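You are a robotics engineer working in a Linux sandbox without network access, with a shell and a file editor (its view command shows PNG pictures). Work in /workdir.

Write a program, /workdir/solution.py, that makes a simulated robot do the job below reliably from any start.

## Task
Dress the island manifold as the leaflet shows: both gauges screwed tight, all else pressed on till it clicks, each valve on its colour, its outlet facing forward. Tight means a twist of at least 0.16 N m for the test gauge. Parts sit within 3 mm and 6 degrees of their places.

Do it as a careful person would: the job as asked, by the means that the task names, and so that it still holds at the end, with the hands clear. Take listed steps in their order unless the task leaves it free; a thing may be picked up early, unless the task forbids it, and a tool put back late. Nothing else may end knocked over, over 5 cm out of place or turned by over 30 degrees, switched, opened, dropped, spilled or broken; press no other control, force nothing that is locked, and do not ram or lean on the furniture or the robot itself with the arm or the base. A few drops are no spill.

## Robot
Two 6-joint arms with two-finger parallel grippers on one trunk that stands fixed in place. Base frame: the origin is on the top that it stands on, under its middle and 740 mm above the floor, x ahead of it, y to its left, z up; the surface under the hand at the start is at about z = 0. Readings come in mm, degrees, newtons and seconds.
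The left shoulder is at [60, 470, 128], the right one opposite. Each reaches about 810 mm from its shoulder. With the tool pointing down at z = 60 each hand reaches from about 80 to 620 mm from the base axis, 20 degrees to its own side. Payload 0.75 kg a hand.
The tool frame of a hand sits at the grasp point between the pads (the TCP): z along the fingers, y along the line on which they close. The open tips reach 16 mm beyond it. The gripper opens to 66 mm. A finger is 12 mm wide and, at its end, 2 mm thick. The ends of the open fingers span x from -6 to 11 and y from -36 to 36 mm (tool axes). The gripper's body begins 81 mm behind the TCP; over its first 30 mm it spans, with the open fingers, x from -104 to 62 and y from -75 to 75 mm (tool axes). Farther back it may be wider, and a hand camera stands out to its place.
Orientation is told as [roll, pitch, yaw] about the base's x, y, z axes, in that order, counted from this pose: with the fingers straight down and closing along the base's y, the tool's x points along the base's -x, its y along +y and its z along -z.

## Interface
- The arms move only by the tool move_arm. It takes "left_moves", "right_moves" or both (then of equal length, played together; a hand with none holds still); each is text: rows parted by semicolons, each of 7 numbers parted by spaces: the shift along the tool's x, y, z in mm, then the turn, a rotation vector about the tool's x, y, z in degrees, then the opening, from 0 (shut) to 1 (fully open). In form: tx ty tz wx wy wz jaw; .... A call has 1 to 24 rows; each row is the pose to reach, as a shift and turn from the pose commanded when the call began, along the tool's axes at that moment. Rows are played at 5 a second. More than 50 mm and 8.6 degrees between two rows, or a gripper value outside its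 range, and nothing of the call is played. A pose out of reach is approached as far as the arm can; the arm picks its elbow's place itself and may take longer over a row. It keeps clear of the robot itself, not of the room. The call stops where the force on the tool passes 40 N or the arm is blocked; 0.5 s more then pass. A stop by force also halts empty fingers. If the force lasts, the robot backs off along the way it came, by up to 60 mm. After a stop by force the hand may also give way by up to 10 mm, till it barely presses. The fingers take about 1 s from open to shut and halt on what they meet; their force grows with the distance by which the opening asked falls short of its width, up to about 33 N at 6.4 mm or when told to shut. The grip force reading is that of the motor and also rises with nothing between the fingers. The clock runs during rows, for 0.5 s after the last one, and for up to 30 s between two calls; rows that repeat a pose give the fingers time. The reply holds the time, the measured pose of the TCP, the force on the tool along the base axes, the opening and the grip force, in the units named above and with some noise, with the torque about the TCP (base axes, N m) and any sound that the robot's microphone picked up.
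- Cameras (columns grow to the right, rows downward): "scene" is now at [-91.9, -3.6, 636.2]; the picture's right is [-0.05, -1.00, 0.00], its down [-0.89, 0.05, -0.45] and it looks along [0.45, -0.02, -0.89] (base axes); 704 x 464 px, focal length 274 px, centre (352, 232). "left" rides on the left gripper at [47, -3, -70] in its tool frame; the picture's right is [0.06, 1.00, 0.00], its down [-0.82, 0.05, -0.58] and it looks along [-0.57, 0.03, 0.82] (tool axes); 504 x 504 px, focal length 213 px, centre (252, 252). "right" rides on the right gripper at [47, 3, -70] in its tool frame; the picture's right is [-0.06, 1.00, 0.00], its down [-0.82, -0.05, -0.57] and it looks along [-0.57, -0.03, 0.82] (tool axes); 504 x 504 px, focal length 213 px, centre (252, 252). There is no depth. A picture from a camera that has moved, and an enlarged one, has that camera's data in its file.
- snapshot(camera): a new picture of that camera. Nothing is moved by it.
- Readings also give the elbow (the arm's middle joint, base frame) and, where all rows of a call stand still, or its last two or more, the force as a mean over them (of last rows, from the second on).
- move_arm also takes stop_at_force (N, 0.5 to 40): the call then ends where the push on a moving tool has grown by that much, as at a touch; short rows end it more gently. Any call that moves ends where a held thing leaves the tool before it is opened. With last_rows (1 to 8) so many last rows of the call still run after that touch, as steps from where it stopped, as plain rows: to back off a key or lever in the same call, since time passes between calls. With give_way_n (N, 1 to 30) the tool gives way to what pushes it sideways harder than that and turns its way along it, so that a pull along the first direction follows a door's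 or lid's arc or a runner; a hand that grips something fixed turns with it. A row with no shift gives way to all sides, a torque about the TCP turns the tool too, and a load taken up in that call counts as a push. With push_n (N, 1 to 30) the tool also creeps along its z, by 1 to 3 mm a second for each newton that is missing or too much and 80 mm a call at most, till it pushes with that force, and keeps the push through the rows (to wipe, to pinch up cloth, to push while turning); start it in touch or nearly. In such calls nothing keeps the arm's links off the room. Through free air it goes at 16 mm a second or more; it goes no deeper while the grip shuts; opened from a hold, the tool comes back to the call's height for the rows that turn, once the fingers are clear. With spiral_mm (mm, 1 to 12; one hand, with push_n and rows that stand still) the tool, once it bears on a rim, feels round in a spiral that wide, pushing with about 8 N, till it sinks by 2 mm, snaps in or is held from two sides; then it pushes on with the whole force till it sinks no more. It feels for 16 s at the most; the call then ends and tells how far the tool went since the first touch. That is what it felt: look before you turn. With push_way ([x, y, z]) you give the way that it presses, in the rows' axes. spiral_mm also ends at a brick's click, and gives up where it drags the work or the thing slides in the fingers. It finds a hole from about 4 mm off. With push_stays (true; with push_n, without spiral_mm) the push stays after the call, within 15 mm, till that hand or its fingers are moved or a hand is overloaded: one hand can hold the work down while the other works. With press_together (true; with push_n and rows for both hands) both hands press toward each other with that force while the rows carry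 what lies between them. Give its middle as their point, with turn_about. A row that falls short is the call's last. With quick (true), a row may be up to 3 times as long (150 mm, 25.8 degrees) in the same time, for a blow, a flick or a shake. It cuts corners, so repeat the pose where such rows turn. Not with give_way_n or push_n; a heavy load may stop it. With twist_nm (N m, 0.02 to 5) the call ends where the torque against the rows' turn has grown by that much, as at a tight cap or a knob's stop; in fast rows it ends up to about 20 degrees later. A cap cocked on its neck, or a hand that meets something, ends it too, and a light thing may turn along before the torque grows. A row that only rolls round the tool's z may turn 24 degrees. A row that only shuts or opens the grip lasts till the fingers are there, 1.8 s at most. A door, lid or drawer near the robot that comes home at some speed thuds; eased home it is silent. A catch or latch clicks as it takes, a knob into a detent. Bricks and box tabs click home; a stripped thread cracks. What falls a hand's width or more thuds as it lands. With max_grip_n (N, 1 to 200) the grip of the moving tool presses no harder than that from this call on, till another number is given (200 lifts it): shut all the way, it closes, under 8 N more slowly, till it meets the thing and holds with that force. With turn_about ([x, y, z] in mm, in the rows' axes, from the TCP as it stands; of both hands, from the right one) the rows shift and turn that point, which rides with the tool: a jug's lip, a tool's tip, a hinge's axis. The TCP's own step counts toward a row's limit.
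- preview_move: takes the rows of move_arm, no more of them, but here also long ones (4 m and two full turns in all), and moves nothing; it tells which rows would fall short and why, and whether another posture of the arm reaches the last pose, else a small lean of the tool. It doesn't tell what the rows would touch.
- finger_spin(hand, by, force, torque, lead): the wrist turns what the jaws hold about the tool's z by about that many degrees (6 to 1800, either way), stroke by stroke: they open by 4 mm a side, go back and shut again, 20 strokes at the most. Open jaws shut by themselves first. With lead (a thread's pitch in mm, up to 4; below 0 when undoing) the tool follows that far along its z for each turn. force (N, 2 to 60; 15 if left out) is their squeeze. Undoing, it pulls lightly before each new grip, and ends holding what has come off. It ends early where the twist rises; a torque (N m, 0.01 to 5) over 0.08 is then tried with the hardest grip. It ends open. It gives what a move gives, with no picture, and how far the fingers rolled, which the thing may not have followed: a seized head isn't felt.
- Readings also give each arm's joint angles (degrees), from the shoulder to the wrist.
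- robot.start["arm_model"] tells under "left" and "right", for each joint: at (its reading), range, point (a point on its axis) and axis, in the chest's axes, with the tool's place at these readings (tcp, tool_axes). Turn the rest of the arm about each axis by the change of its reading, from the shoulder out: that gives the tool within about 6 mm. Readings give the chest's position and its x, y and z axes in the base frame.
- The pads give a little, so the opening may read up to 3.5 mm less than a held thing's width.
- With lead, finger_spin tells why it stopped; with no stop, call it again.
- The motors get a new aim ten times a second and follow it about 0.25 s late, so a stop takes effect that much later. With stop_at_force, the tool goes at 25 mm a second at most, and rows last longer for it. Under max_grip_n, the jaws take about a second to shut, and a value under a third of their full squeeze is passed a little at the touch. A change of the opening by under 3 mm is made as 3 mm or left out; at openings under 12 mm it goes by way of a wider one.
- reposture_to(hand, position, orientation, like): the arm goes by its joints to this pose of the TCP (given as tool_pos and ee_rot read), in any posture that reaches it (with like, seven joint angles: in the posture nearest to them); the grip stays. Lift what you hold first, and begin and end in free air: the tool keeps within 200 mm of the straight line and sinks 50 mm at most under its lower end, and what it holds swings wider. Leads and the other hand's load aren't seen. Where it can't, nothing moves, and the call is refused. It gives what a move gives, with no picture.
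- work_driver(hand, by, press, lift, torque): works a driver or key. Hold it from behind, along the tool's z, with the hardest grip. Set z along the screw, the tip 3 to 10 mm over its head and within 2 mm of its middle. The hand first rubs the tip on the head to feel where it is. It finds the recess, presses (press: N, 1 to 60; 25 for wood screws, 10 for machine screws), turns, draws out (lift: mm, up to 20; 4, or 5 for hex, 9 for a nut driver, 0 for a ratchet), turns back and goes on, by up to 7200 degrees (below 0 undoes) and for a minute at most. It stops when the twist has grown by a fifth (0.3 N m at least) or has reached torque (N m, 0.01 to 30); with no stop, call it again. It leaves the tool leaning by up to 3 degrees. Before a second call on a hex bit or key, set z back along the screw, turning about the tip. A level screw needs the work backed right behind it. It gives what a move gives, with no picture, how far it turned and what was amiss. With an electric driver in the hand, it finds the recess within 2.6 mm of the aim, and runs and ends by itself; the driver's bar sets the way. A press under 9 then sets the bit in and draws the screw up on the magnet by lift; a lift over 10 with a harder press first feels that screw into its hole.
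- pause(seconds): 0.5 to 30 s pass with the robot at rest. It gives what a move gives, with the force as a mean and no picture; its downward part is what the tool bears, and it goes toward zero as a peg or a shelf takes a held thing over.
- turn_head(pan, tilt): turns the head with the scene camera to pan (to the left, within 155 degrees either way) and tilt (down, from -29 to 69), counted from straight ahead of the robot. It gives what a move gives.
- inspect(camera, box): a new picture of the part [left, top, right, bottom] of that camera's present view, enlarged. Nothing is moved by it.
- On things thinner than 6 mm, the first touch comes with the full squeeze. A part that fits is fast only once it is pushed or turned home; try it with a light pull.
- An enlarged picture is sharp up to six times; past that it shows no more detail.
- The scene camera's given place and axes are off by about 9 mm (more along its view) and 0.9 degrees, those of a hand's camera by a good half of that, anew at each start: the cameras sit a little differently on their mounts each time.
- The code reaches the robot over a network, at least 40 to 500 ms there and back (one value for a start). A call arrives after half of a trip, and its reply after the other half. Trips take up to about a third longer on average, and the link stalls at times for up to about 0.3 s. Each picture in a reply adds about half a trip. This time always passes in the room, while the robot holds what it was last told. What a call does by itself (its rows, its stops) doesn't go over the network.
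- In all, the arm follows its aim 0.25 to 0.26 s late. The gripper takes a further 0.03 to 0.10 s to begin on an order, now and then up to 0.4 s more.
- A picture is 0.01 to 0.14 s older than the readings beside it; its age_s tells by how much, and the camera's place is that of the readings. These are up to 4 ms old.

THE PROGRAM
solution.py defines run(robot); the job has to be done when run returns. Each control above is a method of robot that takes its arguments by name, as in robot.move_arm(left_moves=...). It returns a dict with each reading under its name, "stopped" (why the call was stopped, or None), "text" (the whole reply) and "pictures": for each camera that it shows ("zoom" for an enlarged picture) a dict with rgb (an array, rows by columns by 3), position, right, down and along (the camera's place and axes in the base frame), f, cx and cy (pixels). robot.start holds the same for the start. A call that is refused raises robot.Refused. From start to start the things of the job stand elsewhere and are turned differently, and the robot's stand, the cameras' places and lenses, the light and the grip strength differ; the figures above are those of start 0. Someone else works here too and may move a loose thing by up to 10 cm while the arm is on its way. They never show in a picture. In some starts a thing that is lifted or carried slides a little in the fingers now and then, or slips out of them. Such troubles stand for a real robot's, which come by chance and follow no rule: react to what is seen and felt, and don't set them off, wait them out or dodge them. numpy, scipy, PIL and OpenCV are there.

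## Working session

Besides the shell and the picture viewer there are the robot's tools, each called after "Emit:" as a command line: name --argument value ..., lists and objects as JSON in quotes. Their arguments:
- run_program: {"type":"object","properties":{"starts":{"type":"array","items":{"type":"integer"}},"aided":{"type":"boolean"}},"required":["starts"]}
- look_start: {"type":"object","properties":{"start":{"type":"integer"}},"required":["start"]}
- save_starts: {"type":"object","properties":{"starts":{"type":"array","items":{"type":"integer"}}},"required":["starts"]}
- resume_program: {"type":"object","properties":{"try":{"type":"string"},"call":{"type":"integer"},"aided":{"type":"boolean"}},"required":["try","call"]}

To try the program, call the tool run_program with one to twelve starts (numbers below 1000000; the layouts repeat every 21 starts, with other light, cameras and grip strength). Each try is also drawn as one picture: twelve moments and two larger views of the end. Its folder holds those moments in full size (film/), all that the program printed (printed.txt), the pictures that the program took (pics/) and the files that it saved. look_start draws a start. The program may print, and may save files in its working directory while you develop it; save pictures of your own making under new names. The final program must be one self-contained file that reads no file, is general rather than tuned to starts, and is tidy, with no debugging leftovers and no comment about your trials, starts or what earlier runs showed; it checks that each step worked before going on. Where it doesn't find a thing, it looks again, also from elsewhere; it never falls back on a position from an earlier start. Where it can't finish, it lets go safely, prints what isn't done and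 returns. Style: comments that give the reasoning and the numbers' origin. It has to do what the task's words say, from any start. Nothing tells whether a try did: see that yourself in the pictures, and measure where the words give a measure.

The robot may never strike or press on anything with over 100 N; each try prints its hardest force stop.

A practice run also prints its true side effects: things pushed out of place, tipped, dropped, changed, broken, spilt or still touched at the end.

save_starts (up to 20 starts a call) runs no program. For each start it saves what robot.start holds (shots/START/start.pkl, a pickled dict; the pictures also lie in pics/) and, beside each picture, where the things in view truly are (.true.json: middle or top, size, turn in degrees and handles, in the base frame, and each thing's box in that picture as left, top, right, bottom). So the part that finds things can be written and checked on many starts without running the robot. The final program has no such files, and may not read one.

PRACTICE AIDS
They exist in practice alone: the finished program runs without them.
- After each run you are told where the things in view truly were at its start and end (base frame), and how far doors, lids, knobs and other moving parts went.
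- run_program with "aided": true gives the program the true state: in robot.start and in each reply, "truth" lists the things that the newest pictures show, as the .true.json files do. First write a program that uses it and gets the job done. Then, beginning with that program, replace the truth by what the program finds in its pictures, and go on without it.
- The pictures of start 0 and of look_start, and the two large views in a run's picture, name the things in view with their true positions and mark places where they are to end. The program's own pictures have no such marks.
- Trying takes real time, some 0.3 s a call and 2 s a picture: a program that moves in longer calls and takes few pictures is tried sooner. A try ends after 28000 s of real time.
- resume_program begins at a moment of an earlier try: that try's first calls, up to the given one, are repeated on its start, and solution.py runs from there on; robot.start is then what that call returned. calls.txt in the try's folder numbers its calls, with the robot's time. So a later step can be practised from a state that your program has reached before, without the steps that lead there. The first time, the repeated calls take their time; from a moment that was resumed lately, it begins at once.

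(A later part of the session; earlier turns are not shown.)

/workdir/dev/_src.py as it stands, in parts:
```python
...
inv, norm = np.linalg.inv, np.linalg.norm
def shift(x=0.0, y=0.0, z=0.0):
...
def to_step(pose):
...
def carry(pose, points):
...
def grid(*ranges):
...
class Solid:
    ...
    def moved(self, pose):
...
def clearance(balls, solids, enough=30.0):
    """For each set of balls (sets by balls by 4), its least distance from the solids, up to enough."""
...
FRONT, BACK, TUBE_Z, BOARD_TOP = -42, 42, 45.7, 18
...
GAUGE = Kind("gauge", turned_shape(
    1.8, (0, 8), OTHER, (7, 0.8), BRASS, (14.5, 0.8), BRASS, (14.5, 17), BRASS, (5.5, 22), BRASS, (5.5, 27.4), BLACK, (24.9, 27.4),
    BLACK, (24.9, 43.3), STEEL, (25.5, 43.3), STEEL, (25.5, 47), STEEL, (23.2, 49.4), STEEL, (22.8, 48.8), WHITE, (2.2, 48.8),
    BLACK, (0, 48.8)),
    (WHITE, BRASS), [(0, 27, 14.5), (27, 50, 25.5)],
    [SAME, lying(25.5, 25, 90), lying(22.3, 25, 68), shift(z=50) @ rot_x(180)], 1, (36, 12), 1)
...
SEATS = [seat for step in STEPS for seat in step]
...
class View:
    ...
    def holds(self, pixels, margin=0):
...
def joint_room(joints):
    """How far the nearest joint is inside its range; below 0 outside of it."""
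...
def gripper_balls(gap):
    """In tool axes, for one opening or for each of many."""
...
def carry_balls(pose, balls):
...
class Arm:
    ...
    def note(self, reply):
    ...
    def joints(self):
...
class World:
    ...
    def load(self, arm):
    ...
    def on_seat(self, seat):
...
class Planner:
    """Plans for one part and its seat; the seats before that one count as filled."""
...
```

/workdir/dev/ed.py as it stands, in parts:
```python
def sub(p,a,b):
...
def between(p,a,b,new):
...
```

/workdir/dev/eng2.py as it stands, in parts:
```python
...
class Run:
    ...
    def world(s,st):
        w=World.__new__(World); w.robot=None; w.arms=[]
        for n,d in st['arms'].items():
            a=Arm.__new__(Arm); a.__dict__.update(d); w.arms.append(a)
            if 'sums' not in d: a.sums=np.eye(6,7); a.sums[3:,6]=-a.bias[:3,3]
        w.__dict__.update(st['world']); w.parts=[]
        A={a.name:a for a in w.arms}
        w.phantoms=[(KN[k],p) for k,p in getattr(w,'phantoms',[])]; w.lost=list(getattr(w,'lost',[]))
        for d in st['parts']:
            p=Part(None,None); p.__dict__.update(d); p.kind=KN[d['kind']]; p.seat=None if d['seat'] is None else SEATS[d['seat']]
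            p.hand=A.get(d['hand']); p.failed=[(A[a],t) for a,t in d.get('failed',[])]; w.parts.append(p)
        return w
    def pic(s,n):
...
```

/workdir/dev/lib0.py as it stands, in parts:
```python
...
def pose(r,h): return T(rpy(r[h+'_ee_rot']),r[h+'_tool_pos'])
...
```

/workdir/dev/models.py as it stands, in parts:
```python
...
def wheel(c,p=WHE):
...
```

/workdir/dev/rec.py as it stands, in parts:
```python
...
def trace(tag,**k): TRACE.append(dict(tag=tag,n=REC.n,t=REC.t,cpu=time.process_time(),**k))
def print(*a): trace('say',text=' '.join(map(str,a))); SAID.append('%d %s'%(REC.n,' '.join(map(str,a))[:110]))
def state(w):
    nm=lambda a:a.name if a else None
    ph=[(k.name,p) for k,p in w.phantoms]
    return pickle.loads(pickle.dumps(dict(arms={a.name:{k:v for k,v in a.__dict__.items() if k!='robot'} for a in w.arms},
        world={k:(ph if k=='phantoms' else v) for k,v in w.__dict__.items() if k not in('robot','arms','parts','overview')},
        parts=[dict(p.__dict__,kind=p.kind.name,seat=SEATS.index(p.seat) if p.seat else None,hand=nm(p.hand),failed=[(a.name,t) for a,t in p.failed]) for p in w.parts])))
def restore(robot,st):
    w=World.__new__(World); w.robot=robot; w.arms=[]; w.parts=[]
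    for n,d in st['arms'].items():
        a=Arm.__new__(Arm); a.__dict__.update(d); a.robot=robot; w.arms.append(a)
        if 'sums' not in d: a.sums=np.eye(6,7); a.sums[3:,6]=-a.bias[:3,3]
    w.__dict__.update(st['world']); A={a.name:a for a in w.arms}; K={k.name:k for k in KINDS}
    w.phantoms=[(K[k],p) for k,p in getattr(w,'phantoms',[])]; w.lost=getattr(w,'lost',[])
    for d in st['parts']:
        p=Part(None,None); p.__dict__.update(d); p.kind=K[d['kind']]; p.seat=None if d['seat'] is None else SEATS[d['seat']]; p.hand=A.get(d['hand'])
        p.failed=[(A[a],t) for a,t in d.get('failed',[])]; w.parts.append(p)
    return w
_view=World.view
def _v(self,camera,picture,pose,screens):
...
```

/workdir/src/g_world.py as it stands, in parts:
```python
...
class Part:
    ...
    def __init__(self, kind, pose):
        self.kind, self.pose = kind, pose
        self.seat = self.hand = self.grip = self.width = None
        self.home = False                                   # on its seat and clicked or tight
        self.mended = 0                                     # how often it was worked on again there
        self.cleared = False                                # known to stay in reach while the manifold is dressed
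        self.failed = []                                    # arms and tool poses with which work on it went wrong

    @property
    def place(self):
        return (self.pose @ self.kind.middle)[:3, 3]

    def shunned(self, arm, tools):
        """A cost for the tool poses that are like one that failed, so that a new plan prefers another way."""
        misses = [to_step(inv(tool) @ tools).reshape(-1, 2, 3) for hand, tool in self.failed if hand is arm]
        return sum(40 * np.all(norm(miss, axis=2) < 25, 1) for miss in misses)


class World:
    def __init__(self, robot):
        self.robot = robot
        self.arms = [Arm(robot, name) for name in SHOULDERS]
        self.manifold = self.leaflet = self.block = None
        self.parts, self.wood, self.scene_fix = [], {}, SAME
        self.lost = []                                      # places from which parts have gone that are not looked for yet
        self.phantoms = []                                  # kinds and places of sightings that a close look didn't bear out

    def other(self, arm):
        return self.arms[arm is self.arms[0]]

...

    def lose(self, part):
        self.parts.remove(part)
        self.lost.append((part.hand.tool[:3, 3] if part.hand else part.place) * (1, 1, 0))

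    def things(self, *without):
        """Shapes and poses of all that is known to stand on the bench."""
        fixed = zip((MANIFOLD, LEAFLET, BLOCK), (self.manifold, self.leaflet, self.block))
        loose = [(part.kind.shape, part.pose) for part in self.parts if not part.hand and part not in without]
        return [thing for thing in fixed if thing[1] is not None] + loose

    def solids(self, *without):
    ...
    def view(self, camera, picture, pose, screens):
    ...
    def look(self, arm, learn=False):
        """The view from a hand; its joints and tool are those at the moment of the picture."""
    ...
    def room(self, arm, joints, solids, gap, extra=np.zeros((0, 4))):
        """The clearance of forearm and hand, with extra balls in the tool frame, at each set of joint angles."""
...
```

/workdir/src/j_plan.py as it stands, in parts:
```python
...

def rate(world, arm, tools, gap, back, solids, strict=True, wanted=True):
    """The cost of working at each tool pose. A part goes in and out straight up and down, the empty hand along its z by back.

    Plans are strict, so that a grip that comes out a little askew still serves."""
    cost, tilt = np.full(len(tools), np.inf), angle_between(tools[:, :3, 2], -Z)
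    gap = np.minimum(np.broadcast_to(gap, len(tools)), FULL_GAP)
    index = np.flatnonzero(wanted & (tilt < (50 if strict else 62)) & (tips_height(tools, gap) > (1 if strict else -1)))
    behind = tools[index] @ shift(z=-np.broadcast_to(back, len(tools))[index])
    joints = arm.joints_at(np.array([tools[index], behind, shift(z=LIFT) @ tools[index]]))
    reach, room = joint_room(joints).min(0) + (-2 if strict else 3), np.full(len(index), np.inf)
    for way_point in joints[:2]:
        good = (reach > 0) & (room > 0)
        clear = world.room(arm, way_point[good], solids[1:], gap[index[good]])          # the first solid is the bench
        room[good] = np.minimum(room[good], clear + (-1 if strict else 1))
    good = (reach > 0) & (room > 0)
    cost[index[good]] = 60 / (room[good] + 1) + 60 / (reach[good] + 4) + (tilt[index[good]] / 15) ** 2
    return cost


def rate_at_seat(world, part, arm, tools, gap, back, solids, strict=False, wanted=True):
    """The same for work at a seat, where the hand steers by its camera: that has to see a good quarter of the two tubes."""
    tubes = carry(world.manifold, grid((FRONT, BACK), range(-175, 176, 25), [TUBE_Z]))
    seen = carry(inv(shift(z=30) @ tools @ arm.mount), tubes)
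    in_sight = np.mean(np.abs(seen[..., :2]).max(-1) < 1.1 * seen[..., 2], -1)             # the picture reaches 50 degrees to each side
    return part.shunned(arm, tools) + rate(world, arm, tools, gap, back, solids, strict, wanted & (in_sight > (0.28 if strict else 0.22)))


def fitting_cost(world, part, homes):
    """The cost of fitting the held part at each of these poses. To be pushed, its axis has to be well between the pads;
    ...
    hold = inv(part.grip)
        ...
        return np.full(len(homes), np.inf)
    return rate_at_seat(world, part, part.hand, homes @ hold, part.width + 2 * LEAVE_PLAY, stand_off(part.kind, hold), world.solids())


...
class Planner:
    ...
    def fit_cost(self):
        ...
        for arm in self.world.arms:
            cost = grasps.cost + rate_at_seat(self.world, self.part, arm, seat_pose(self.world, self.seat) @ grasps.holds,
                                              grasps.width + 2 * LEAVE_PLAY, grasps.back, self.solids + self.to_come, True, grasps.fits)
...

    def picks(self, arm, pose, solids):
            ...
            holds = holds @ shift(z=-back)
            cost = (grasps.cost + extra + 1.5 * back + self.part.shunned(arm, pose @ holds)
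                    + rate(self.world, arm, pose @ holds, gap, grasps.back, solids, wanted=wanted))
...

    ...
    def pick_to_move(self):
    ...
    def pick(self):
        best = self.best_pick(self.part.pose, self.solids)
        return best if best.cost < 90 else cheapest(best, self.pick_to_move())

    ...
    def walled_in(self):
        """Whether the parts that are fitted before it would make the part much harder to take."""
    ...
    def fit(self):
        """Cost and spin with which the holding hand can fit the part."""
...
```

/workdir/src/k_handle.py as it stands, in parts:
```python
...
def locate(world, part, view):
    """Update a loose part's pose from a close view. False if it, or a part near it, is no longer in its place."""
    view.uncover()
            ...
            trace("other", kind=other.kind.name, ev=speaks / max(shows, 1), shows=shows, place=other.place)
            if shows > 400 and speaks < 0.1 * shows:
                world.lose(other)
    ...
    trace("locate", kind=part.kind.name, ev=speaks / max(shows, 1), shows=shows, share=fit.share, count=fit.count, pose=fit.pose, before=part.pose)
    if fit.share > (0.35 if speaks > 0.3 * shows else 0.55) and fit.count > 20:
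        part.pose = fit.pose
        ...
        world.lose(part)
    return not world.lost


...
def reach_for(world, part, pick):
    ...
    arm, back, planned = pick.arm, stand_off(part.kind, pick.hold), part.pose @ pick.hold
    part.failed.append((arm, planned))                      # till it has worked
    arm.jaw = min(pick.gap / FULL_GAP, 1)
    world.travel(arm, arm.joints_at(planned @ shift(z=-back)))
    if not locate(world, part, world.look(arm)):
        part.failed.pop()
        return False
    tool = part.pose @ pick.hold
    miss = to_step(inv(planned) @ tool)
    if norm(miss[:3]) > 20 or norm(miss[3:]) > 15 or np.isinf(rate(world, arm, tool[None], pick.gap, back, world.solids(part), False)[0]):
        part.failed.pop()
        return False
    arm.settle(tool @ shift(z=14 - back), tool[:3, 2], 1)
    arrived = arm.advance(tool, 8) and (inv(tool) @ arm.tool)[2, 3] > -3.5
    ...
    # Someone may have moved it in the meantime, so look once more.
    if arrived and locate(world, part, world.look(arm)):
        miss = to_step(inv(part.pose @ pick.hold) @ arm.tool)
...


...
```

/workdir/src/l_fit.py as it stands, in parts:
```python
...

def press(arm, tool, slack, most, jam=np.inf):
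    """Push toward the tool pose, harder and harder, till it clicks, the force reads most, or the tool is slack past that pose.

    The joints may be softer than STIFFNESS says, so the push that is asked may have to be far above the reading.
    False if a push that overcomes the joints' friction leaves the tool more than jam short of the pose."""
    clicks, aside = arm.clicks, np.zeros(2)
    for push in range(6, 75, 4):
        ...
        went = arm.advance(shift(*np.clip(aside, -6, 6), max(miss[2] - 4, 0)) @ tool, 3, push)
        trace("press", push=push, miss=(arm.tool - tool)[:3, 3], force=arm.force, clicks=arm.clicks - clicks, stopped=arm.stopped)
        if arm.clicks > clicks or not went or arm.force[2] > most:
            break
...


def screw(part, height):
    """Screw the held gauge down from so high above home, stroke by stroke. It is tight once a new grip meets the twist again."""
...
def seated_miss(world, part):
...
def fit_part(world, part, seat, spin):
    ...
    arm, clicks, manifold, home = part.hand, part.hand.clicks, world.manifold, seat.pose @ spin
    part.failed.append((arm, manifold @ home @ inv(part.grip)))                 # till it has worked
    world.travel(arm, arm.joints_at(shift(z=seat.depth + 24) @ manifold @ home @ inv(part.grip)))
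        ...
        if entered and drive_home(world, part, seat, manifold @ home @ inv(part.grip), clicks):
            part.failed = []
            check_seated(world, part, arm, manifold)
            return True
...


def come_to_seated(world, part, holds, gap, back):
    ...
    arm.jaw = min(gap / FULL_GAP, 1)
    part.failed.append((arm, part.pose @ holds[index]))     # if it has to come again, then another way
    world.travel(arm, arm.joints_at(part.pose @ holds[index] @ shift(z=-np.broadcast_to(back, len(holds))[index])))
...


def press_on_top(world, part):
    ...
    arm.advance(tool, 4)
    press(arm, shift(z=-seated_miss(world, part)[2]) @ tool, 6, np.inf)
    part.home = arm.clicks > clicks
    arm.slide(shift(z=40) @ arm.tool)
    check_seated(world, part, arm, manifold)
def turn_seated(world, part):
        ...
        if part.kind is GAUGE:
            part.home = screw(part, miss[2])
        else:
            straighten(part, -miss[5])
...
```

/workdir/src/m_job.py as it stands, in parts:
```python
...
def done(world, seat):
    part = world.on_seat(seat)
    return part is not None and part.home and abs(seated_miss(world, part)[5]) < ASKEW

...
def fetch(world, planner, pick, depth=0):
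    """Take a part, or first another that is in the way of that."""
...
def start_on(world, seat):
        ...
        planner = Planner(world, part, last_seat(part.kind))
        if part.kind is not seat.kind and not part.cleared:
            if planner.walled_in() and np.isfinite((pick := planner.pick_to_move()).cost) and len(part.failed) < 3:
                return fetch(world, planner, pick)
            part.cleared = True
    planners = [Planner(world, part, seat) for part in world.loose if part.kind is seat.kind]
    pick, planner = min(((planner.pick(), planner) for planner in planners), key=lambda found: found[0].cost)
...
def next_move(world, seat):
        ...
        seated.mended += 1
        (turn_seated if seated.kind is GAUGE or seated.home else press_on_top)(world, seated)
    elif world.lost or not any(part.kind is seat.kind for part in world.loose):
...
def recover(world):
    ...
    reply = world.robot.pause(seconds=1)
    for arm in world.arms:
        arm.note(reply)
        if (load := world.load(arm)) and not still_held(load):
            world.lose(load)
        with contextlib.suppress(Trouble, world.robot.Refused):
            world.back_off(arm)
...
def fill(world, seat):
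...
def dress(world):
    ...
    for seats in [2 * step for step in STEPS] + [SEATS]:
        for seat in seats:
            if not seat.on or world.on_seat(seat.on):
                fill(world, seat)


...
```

```bash
cd /workdir/dev; export OMP_NUM_THREADS=1 OPENBLAS_NUM_THREADS=1; cp -r ../src ../src_v4; cat ed.py; python3 - <<'E'
from ed import *
# failure memory at world level
sub('g_world.py','''        self.cleared = False                                # known to stay in reach while the manifold is dressed
        self.failed = []                                    # arms and tool poses with which work on it went wrong

    @property
    def place(self):
        return (self.pose @ self.kind.middle)[:3, 3]

    def shunned(self, arm, tools):
        """A cost for the tool poses that are like one that failed, so that a new plan prefers another way."""
        misses = [to_step(inv(tool) @ tools).reshape(-1, 2, 3) for hand, tool in self.failed if hand is arm]
        return sum(40 * np.all(norm(miss, axis=2) < 25, 1) for miss in misses)
''','''        self.jolted = False                                 # it was home, but a hand may have pulled it loose since
        self.rescues = 3                                    # tries left to get it out of where it would be walled in

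    @property
    def place(self):
        return (self.pose @ self.kind.middle)[:3, 3]
''')
sub('g_world.py','''didn't bear out

''','''didn't bear out
        self.failed = []                                    # arms and tool poses with which work went wrong

''')
sub('g_world.py','''    def things(self, *without):''','''    def shunned(self, arm, tools):
        """A cost for the tool poses that are like one that failed, so that a new plan prefers another way."""
        misses = [to_step(inv(tool) @ tools).reshape(-1, 2, 3) for hand, tool in self.failed if hand is arm]
        return sum(40 * np.all(norm(miss, axis=2) < 25, 1) for miss in misses)

    def things(self, *without):''')
sub('j_plan.py','''def rate(world, arm, tools, gap, back, solids, strict=True, wanted=True):''','''def rate(world, arm, tools, gap, back, solids, strict=True, wanted=True, ample=0):''')
sub('j_plan.py','''    Plans are strict, so that a grip that comes out a little askew still serves."""''','''    Plans are strict, so that a grip that comes out a little askew still serves. Less room than ample is a last resort."""''')
sub('j_plan.py','''    cost[index[good]] = 60 / (room[good] + 1) + 60 / (reach[good] + 4) + (tilt[index[good]] / 15) ** 2
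    return cost
''','''    index, room, reach = index[good], room[good], reach[good]
    cost[index] = 60 / (room + 1) + 20 * np.maximum(ample - room, 0) + 60 / (reach + 4) + (tilt[index] / 15) ** 2
    return cost
''')
between('j_plan.py','def rate_at_seat(','def fitting_cost(','''def rate_at_seat(world, arm, tools, gap, back, solids, strict=False, wanted=True):
    """The same for work at a seat. The hand steers by its camera there, which should see a good quarter of the two tubes;
    and under a push it may slide on by some mm, where a finger must not come down on a neighbour."""
    tubes = carry(world.manifold, grid((FRONT, BACK), range(-175, 176, 25), [TUBE_Z]))
    seen = carry(inv(shift(z=30) @ tools @ arm.mount), tubes)
    in_sight = np.mean(np.abs(seen[..., :2]).max(-1) < 1.1 * seen[..., 2], -1)             # the picture reaches 50 degrees to each side
    return (world.shunned(arm, tools) + 500 * np.maximum(0.28 - in_sight, 0)
            + rate(world, arm, tools, gap, back, solids, strict, wanted & (in_sight > 0.1), 6))


''')
sub('j_plan.py','rate_at_seat(world, part, part.hand,','rate_at_seat(world, part.hand,')
sub('j_plan.py','rate_at_seat(self.world, self.part, arm,','rate_at_seat(self.world, arm,')
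sub('j_plan.py','self.part.shunned(arm, pose @ holds)','self.world.shunned(arm, pose @ holds)')
sub('l_fit.py','rate_at_seat(world, part, arm,','rate_at_seat(world, arm,')
sub('l_fit.py','''    part.failed.append((arm, manifold @ home @ inv(part.grip)))                 # till it has worked''','''    world.failed.append((arm, manifold @ home @ inv(part.grip)))                # till it has worked''')
sub('l_fit.py','''            part.failed = []
''','''            world.failed.pop()
''')
sub('l_fit.py','''    part.failed.append((arm, part.pose @ holds[index]))     # if''','''    world.failed.append((arm, part.pose @ holds[index]))    # if''')
sub('k_handle.py','''    part.failed.append((arm, planned))                      # till it has worked''','''    world.failed.append((arm, planned))                     # till it has worked''')
sub('k_handle.py','''    if not locate(world, part, world.look(arm)):
        part.failed.pop()
        return False
    tool = part.pose @ pick.hold
    miss = to_step(inv(planned) @ tool)
    if norm(miss[:3]) > 20 or norm(miss[3:]) > 15 or np.isinf(rate(world, arm, tool[None], pick.gap, back, world.solids(part), False)[0]):
        part.failed.pop()
        return False
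''','''    if not locate(world, part, world.look(arm)):
        return False
    tool = part.pose @ pick.hold
    miss = to_step(inv(planned) @ tool)
    if (norm(miss[:3]) > 20 or norm(miss[3:]) > 15 or world.lost
            or np.isinf(rate(world, arm, tool[None], pick.gap, back, world.solids(part), False)[0])):
        world.failed.pop()                                  # not this pick's fault: things lie otherwise than was thought
        return False
''')
sub('k_handle.py','''    if arrived and locate(world, part, world.look(arm)):''','''    if arrived and locate(world, part, world.look(arm)) and not world.lost:''')
sub('k_handle.py','''    part.failed.pop()
    arm.slide''','''    world.failed.pop()
    arm.slide''')
sub('k_handle.py','''    """Update a loose part's pose from a close view. False if it, or a part near it, is no longer in its place."""''','''    """Update a loose part's pose from a close view; False if it is gone. Parts near it that are gone are noted as lost too."""''')
sub('k_handle.py','''speaks < 0.1 * shows:''','''speaks < 0:''')
sub('k_handle.py','''    if fit.share > (0.35 if speaks > 0.3 * shows else 0.55) and fit.count > 20:''','''    # An empty place speaks against the part. At a flat angle, glare may leave little that speaks for it.
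    if fit.share > (0.35 if speaks > 0 else 0.55) and fit.count > 20:''')
sub('k_handle.py','''    return not world.lost
''','''    return part in world.parts
''')
sub('m_job.py','''        if part.kind is not seat.kind and not part.cleared:
            if planner.walled_in() and np.isfinite((pick := planner.pick_to_move()).cost) and len(part.failed) < 3:
                return fetch(world, planner, pick)
            part.cleared = True
''','''        if part.kind is not seat.kind and part.rescues:
            if planner.walled_in() and np.isfinite((pick := planner.pick_to_move()).cost):
                part.rescues -= 1
                return fetch(world, planner, pick)
            part.rescues = 0
''')
E
grep -n "failed\|cleared" ../src/*.py | cut -c1-140
```

```text
def sub(p,a,b):
    p='/workdir/src/'+p; s=open(p).read(); assert s.count(a)==1,(p,a,s.count(a)); open(p,'w').write(s.replace(a,b))
def between(p,a,b,new):
    p='/workdir/src/'+p; s=open(p).read(); assert s.count(a)==1,(p,a,s.count(a)); i=s.index(a); j=s.index(b,i) if b else len(s); open(p,'w').write(s[:i]+new+s[j:])
../src/g_world.py:55:        self.failed = []                                    # arms and tool poses with which work went wrong
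../src/g_world.py:75:        """A cost for the tool poses that are like one that failed, so that a new plan prefers another way."""
../src/g_world.py:76:        misses = [to_step(inv(tool) @ tools).reshape(-1, 2, 3) for hand, tool in self.failed if hand is arm]
../src/k_handle.py:95:    world.failed.append((arm, planned))                     # till it has worked
../src/k_handle.py:104:        world.failed.pop()                                  # not this pick's fault: things lie otherwise than was th
../src/k_handle.py:125:    world.failed.pop()
../src/l_fit.py:189:    world.failed.append((arm, manifold @ home @ inv(part.grip)))                # till it has worked
../src/l_fit.py:195:            world.failed.pop()
../src/l_fit.py:210:    world.failed.append((arm, part.pose @ holds[index]))    # if it has to come again, then another way
```

```bash
cd /workdir/dev; export OMP_NUM_THREADS=1 OPENBLAS_NUM_THREADS=1; python3 - <<'E'
from ed import *
sub('g_world.py','self.rescues = 3 ','self.rescues = 5 ')
sub('g_world.py','''    def lose(self, part):''','''    def jolt(self, arm):
        """A hand that ran into something may have pulled loose what is close to it. A valve is pressed again through its wheel."""
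        hand, fitted = carry_balls(arm.tool[None], gripper_balls(arm.gap)), [part for part in self.parts if part.seat]
        for part in fitted:
            if clearance(hand, [solid.moved(part.pose) for solid in part.kind.solids])[0] < 10:
                next((wheel for wheel in fitted if wheel.seat.on is part.seat), part).jolted = True

    def lose(self, part):''')
sub('l_fit.py','''def press(arm, tool, slack, most, jam=np.inf):
    """Push toward the tool pose, harder and harder, till it clicks, the force reads most, or the tool is slack past that pose.
''','''def press(arm, tool, slack, most, jam=np.inf, clicks=1):
    """Push toward the tool pose, harder and harder, till so many clicks come, the force reads most, or the tool is slack past it.
''')
sub('l_fit.py','''    clicks, aside = arm.clicks, np.zeros(2)''','''    due, aside = arm.clicks + clicks, np.zeros(2)''')
sub('l_fit.py','''clicks=arm.clicks - clicks, stopped''','''clicks=arm.clicks - due + clicks, stopped''')
sub('l_fit.py','''        if arm.clicks > clicks or not went or''','''        if arm.clicks >= due or not went or''')
sub('l_fit.py','''    press(arm, shift(z=-seated_miss(world, part)[2]) @ tool, 6, np.inf)
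    part.home = arm.clicks > clicks
''','''    press(arm, shift(z=-seated_miss(world, part)[2]) @ tool, 6, np.inf, clicks=2 if part.jolted and part.seat.on else 1)
    part.home, part.jolted = part.home or arm.clicks > clicks, False
''')
sub('l_fit.py','''            part.home = screw(part, miss[2])
''','''            part.home, part.jolted = screw(part, miss[2]), False
''')
sub('m_job.py','part is not None and part.home and abs','part is not None and part.home and not part.jolted and abs')
sub('m_job.py','''        (turn_seated if seated.kind is GAUGE or seated.home else press_on_top)(world, seated)''','''        (turn_seated if seated.kind is GAUGE or (seated.home and not seated.jolted) else press_on_top)(world, seated)''')
sub('m_job.py','''    for arm in world.arms:
        arm.note(reply)
''','''    for arm in world.arms:
        if arm.stopped:
            world.jolt(arm)
        arm.note(reply)
''')
sub('m_job.py','''        for seat in seats:
            if not seat.on or''','''        for seat in seats:
            if seat.on:
                fill(world, seat.on)
            if not seat.on or''')
s=open('rec.py').read()
s=s.replace(",failed=[(a.name,t) for a,t in p.failed])",")").replace("world={k:(ph if k=='phantoms' else v)","world={k:(ph if k=='phantoms' else [(a.name,t) for a,t in v] if k=='failed' else v)")
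s=s.replace("""        p.failed=[(A[a],t) for a,t in d.get('failed',[])]; w.parts.append(p)
""","""        w.parts.append(p)
    w.failed=[(A[a],t) for a,t in getattr(w,'failed',[])]
""")
open('rec.py','w').write(s)
s=open('eng2.py').read()
s=s.replace("""p.hand=A.get(d['hand']); p.failed=[(A[a],t) for a,t in d.get('failed',[])]; w.parts.append(p)
""","""p.hand=A.get(d['hand']); w.parts.append(p)
        w.failed=[(A[a],t) for a,t in getattr(w,'failed',[])]
""")
open('eng2.py','w').write(s)
E
cat mkres.py build.py; python3 - <<'E'
from eng2 import *
R=Run('030_start62')
for n in (1308,1342,353):
    t=[t for t in R.T if t['tag']=='move' and t['n']==n][0]; w=R.world(t['state']); seat=next(s for s in SEATS if s.name==t['seat'])
    for p in w.loose:
        if p.kind is seat.kind:
            k=Planner(w,p,seat).pick(); print(n,seat.name,p.place,k.cost,k.arm and k.arm.name)
E
```

```text
import sys,ana,base64,zlib,pickle
L,T=ana.load(sys.argv[1]); n=int(sys.argv[2])
t=[t for t in T if t['tag']=='move' and t['n']<=n][-1]
print('resume at call',t['n'],t['seat'])
s='RESUME=%r\n'%base64.b64encode(zlib.compress(pickle.dumps(t['state']))).decode()
if len(sys.argv)>3: s+='def dress(w):\n    for seat in SEATS[%d:][:%s]: fill(w,seat)\n'%([n for n in range(17) if ['back gauge','front gauge','back red pipe','front blue pipe','back cap','back arrester','front arrester','back red valve','back yellow valve','front blue valve','front green valve','front white valve','back red handwheel on the red valve','back red handwheel on the yellow valve','front blue handwheel on the blue valve','front blue handwheel on the green valve','front blue handwheel on the white valve'][n]==t['seat']][0],sys.argv[3])
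open('res.py','w').write(s)
import sys,glob,os
def source(): return '\n\n\n'.join(open(f).read().strip('\n') for f in sorted(glob.glob('/workdir/src/*.py')))+'\n'
if __name__=='__main__':
    s=source()
    for f in sys.argv[1:]: s+='\n\n'+open('/workdir/dev/'+f).read()
    compile(s,'solution.py','exec'); open('/workdir/solution.py','w').write(s); print(len(s.split('\n')),'lines')
1308 front blue handwheel on the green valve [ 214.39 -452.45    9.5 ] 19.135818657166208 right
1308 front blue handwheel on the green valve [263.78 299.14  11.62] 15.771739653586668 left
1342 front blue handwheel on the white valve [256.68 293.41   9.5 ] 88.60283662319551 left
353 back arrester [ -0.34 225.7   12.5 ] 49.50174608791059 left
353 back arrester [ 117.84 -182.71   12.5 ] 32.415165627365454 left
```

```bash
cd /workdir/dev; export OMP_NUM_THREADS=1 OPENBLAS_NUM_THREADS=1; python3 - <<'E'
from ed import *
between('j_plan.py','    reach, room = joint_room(joints)','def rate_at_seat(','''    reach, room, least = joint_room(joints).min(0) + (-2 if strict else 3), np.full(len(index), np.inf), 1 if strict else -1
    for way_point in joints[:2]:
        good = (reach > 0) & (room > least)
        room[good] = np.minimum(room[good], world.room(arm, way_point[good], solids[1:], gap[index[good]]))    # all but the bench
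    good = (reach > 0) & (room > least)
    index, room, reach = index[good], room[good], reach[good]
    cost[index] = 60 / (room - least + 1) + 30 * np.maximum(ample - room, 0) + 60 / (reach + 4) + (tilt[index] / 15) ** 2
    return cost


''')
sub('j_plan.py','wanted=True, ample=0):','wanted=True, ample=-1):')
sub('j_plan.py','(in_sight > 0.1), 6))','(in_sight > 0.1), 6.5))')
sub('j_plan.py','best if best.cost < 90 else','best if best.cost < 70 else')
E
python3 - <<'E'
from eng2 import *
R=Run('030_start62')
for n in (1308,1342,353):
    t=[t for t in R.T if t['tag']=='move' and t['n']==n][0]; w=R.world(t['state']); seat=next(s for s in SEATS if s.name==t['seat'])
    for p in w.loose:
        if p.kind is seat.kind:
            t0=time.time(); k=Planner(w,p,seat).pick(); print(n,seat.name,p.place,k.cost,k.arm and k.arm.name,time.time()-t0)
E
python3 build.py rec.py
```

```text
1308 front blue handwheel on the green valve [ 214.39 -452.45    9.5 ] 19.135818657166208 right 0.5576810836791992
1308 front blue handwheel on the green valve [263.78 299.14  11.62] 15.771739653586668 left 0.15801548957824707
1342 front blue handwheel on the white valve [256.68 293.41   9.5 ] 73.43390817920573 left 7.541950941085815
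353 back arrester [ -0.34 225.7   12.5 ] 49.50174608791059 left 1.618638277053833
353 back arrester [ 117.84 -182.71   12.5 ] 32.415165627365454 left 0.15227723121643066
2609 lines
```

```bash
cd /workdir/dev; export OMP_NUM_THREADS=1 OPENBLAS_NUM_THREADS=1; python3 mkres.py 030_start62 1384; cat >> res.py <<'E'
def dress(w):
    for s in SEATS[-2:]: w.on_seat(s).jolted=True
    for s in SEATS[-2:]: fill(w,s)
E
python3 build.py rec.py res.py
```

```text
resume at call 1383 front arrester
2615 lines
```

Emit:
resume_program --try "030_start62" --call 1383

```text
start 62: the program ran to its end; ended at 3036 s after 51 calls; force stops 4, the hardest at 43 N; side effects: none; picture: runs/031_start62/film.png
truly, at the start (base frame, mm): red banded valve middle [329.0, 420.0, 12.0], turned -156.0 degrees; red handwheel middle [427.0, -442.0, 10.0], turned -69.0 degrees; yellow banded valve middle [195.0, -2.0, 12.0], turned 86.0 degrees; red handwheel middle [364.0, -305.0, 10.0], turned 127.0 degrees; blue banded valve middle [156.0, 177.0, 12.0], turned -156.0 degrees; blue handwheel middle [213.0, -451.0, 10.0], turned 34.0 degrees; green banded valve middle [102.0, 69.0, 12.0], turned -129.0 degrees; blue handwheel middle [362.0, -229.0, 10.0], turned -73.0 degrees; white banded valve middle [223.0, 423.0, 12.0], turned -129.0 degrees; blue handwheel middle [429.0, 72.0, 10.0], turned -34.0 degrees; test gauge middle [266.0, -266.0, 25.0], turned 19.0 degrees; water hammer arrester middle [-4.0, 228.0, 13.0], turned 112.0 degrees; red supply pipe middle [453.0, 377.0, 61.0], turned -101.0 degrees; test gauge middle [184.0, -149.0, 25.0], turned -174.0 degrees; water hammer arrester middle [116.0, -181.0, 13.0], turned 79.0 degrees; blue supply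 pipe middle [443.0, 322.0, 61.0], turned -101.0 degrees
truly, at the end (base frame, mm): red banded valve middle [355.0, -25.0, 98.0], turned -89.0 degrees; red handwheel middle [362.0, -25.0, 128.0], turned 70.0 degrees; yellow banded valve middle [355.0, -85.0, 98.0], turned -90.0 degrees; red handwheel middle [362.0, -85.0, 128.0], turned -155.0 degrees; blue banded valve middle [271.0, -25.0, 98.0], turned -89.0 degrees; blue handwheel middle [278.0, -85.0, 128.0], turned -155.0 degrees; green banded valve middle [271.0, -85.0, 98.0], turned -89.0 degrees; blue handwheel middle [278.0, -25.0, 128.0], turned -109.0 degrees; white banded valve middle [271.0, -146.0, 98.0], turned -86.0 degrees; blue handwheel middle [278.0, -145.0, 128.0], turned -93.0 degrees; test gauge middle [278.0, 100.0, 91.0], turned 114.0 degrees; water hammer arrester middle [362.0, 35.0, 113.0], turned -93.0 degrees; red supply pipe middle [362.0, 160.0, 121.0], turned 67.0 degrees; test gauge middle [362.0, 100.0, 91.0], turned 138.0 degrees; water hammer arrester middle [116.0, -181.0, 13.0], turned 79.0 degrees; blue supply pipe middle [278.0, 160.0, 121.0], turned -67.0 degrees
51 Not done: front arrester
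calls 51 pics 9 sim 3036 cpu 8 real 72
```

```bash
cd /workdir/dev; export OMP_NUM_THREADS=1 OPENBLAS_NUM_THREADS=1; python3 - <<'E'
import pickle,numpy as np
T=pickle.load(open('/workdir/runs/031_start62/trace.pkl','rb'))
for t in T:
    if t['tag'] in('do','press','seated','say'):
        print(t['n'],t['tag'],{k:(np.round(v,1).tolist() if isinstance(v,(np.ndarray,list,float)) and k!='args' else str(v)[:50]) for k,v in t.items() if k in('what','kind','push','miss','force','clicks','stopped','text')})
E
python3 build.py rec.py
```

```text
1 do {'what': 'press_on_top', 'kind': 'blue handwheel'}
7 seated {'kind': 'blue handwheel', 'miss': [0.1, -1.6, -0.7, 0.7, 1.0, 0.0]}
13 press {'push': '6', 'miss': [-0.5, 0.6, -0.8], 'force': [-0.5, -1.5, 7.1], 'clicks': '0', 'stopped': 'None'}
14 press {'push': '10', 'miss': [-0.5, 0.1, -0.8], 'force': [-2.9, -4.0, 6.6], 'clicks': '0', 'stopped': 'None'}
15 press {'push': '14', 'miss': [-0.3, -0.1, -1.1], 'force': [0.1, 0.6, 12.7], 'clicks': '0', 'stopped': 'None'}
16 press {'push': '18', 'miss': [-0.2, -0.4, -1.2], 'force': [0.4, -1.4, 12.8], 'clicks': '0', 'stopped': 'None'}
17 press {'push': '22', 'miss': [-0.3, -0.5, -1.1], 'force': [-2.7, -4.4, 15.4], 'clicks': '0', 'stopped': 'None'}
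18 press {'push': '26', 'miss': [-0.3, -0.5, -1.1], 'force': [-2.3, -1.8, 20.1], 'clicks': '0', 'stopped': 'None'}
19 press {'push': '30', 'miss': [-0.3, -0.6, -1.2], 'force': [1.6, 2.1, 26.5], 'clicks': '0', 'stopped': 'None'}
20 press {'push': '34', 'miss': [-0.4, -1.0, -1.3], 'force': [-1.1, -3.6, 23.9], 'clicks': '0', 'stopped': 'None'}
21 press {'push': '38', 'miss': [-0.4, -1.0, -1.3], 'force': [1.4, 2.8, 33.6], 'clicks': '0', 'stopped': 'None'}
22 press {'push': '42', 'miss': [-0.5, -1.0, -1.3], 'force': [-0.1, -2.2, 32.9], 'clicks': '0', 'stopped': 'None'}
23 press {'push': '46', 'miss': [-0.6, -1.3, -1.3], 'force': [0.7, 0.0, 1.2], 'clicks': '0', 'stopped': 'stopped in row 3 (right hand): the force on the to'}
27 seated {'kind': 'blue handwheel', 'miss': [-0.0, -0.2, -1.1, -1.0, 1.1, 0.0]}
27 do {'what': 'press_on_top', 'kind': 'blue handwheel'}
31 seated {'kind': 'blue handwheel', 'miss': [1.5, -0.4, 1.1, 0.6, 3.2, 0.0]}
35 press {'push': '6', 'miss': [1.0, 0.6, 1.8], 'force': [0.8, 0.5, 4.8], 'clicks': '0', 'stopped': 'None'}
36 press {'push': '10', 'miss': [1.3, 0.9, 1.5], 'force': [3.2, 3.6, 12.1], 'clicks': '0', 'stopped': 'None'}
37 press {'push': '14', 'miss': [1.3, 0.8, 1.4], 'force': [2.7, 3.9, 14.7], 'clicks': '0', 'stopped': 'None'}
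38 press {'push': '18', 'miss': [1.8, 0.3, 1.2], 'force': [4.5, 3.9, 18.7], 'clicks': '0', 'stopped': 'None'}
39 press {'push': '22', 'miss': [1.8, 0.2, 1.2], 'force': [4.6, 6.1, 21.3], 'clicks': '0', 'stopped': 'None'}
40 press {'push': '26', 'miss': [1.6, -0.2, -0.1], 'force': [4.6, 4.0, 23.7], 'clicks': '0', 'stopped': 'None'}
41 press {'push': '30', 'miss': [1.6, -0.3, -0.2], 'force': [4.5, 4.1, 25.2], 'clicks': '0', 'stopped': 'None'}
42 press {'push': '34', 'miss': [1.5, -0.6, -0.2], 'force': [2.0, -1.5, 24.3], 'clicks': '0', 'stopped': 'None'}
43 press {'push': '38', 'miss': [2.5, -0.6, -1.2], 'force': [5.0, 4.1, 28.9], 'clicks': '1', 'stopped': 'None'}
44 press {'push': '42', 'miss': [2.6, -0.7, -1.2], 'force': [8.8, 9.3, 33.6], 'clicks': '1', 'stopped': 'None'}
45 press {'push': '46', 'miss': [2.5, -0.7, -1.1], 'force': [1.2, 2.3, 0.6], 'clicks': '1', 'stopped': 'stopped in row 2 (right hand): the force on the to'}
49 seated {'kind': 'blue handwheel', 'miss': [0.3, -0.2, -1.0, -0.5, 1.4, 0.0]}
51 say {'text': 'Not done: front arrester'}
2609 lines
```

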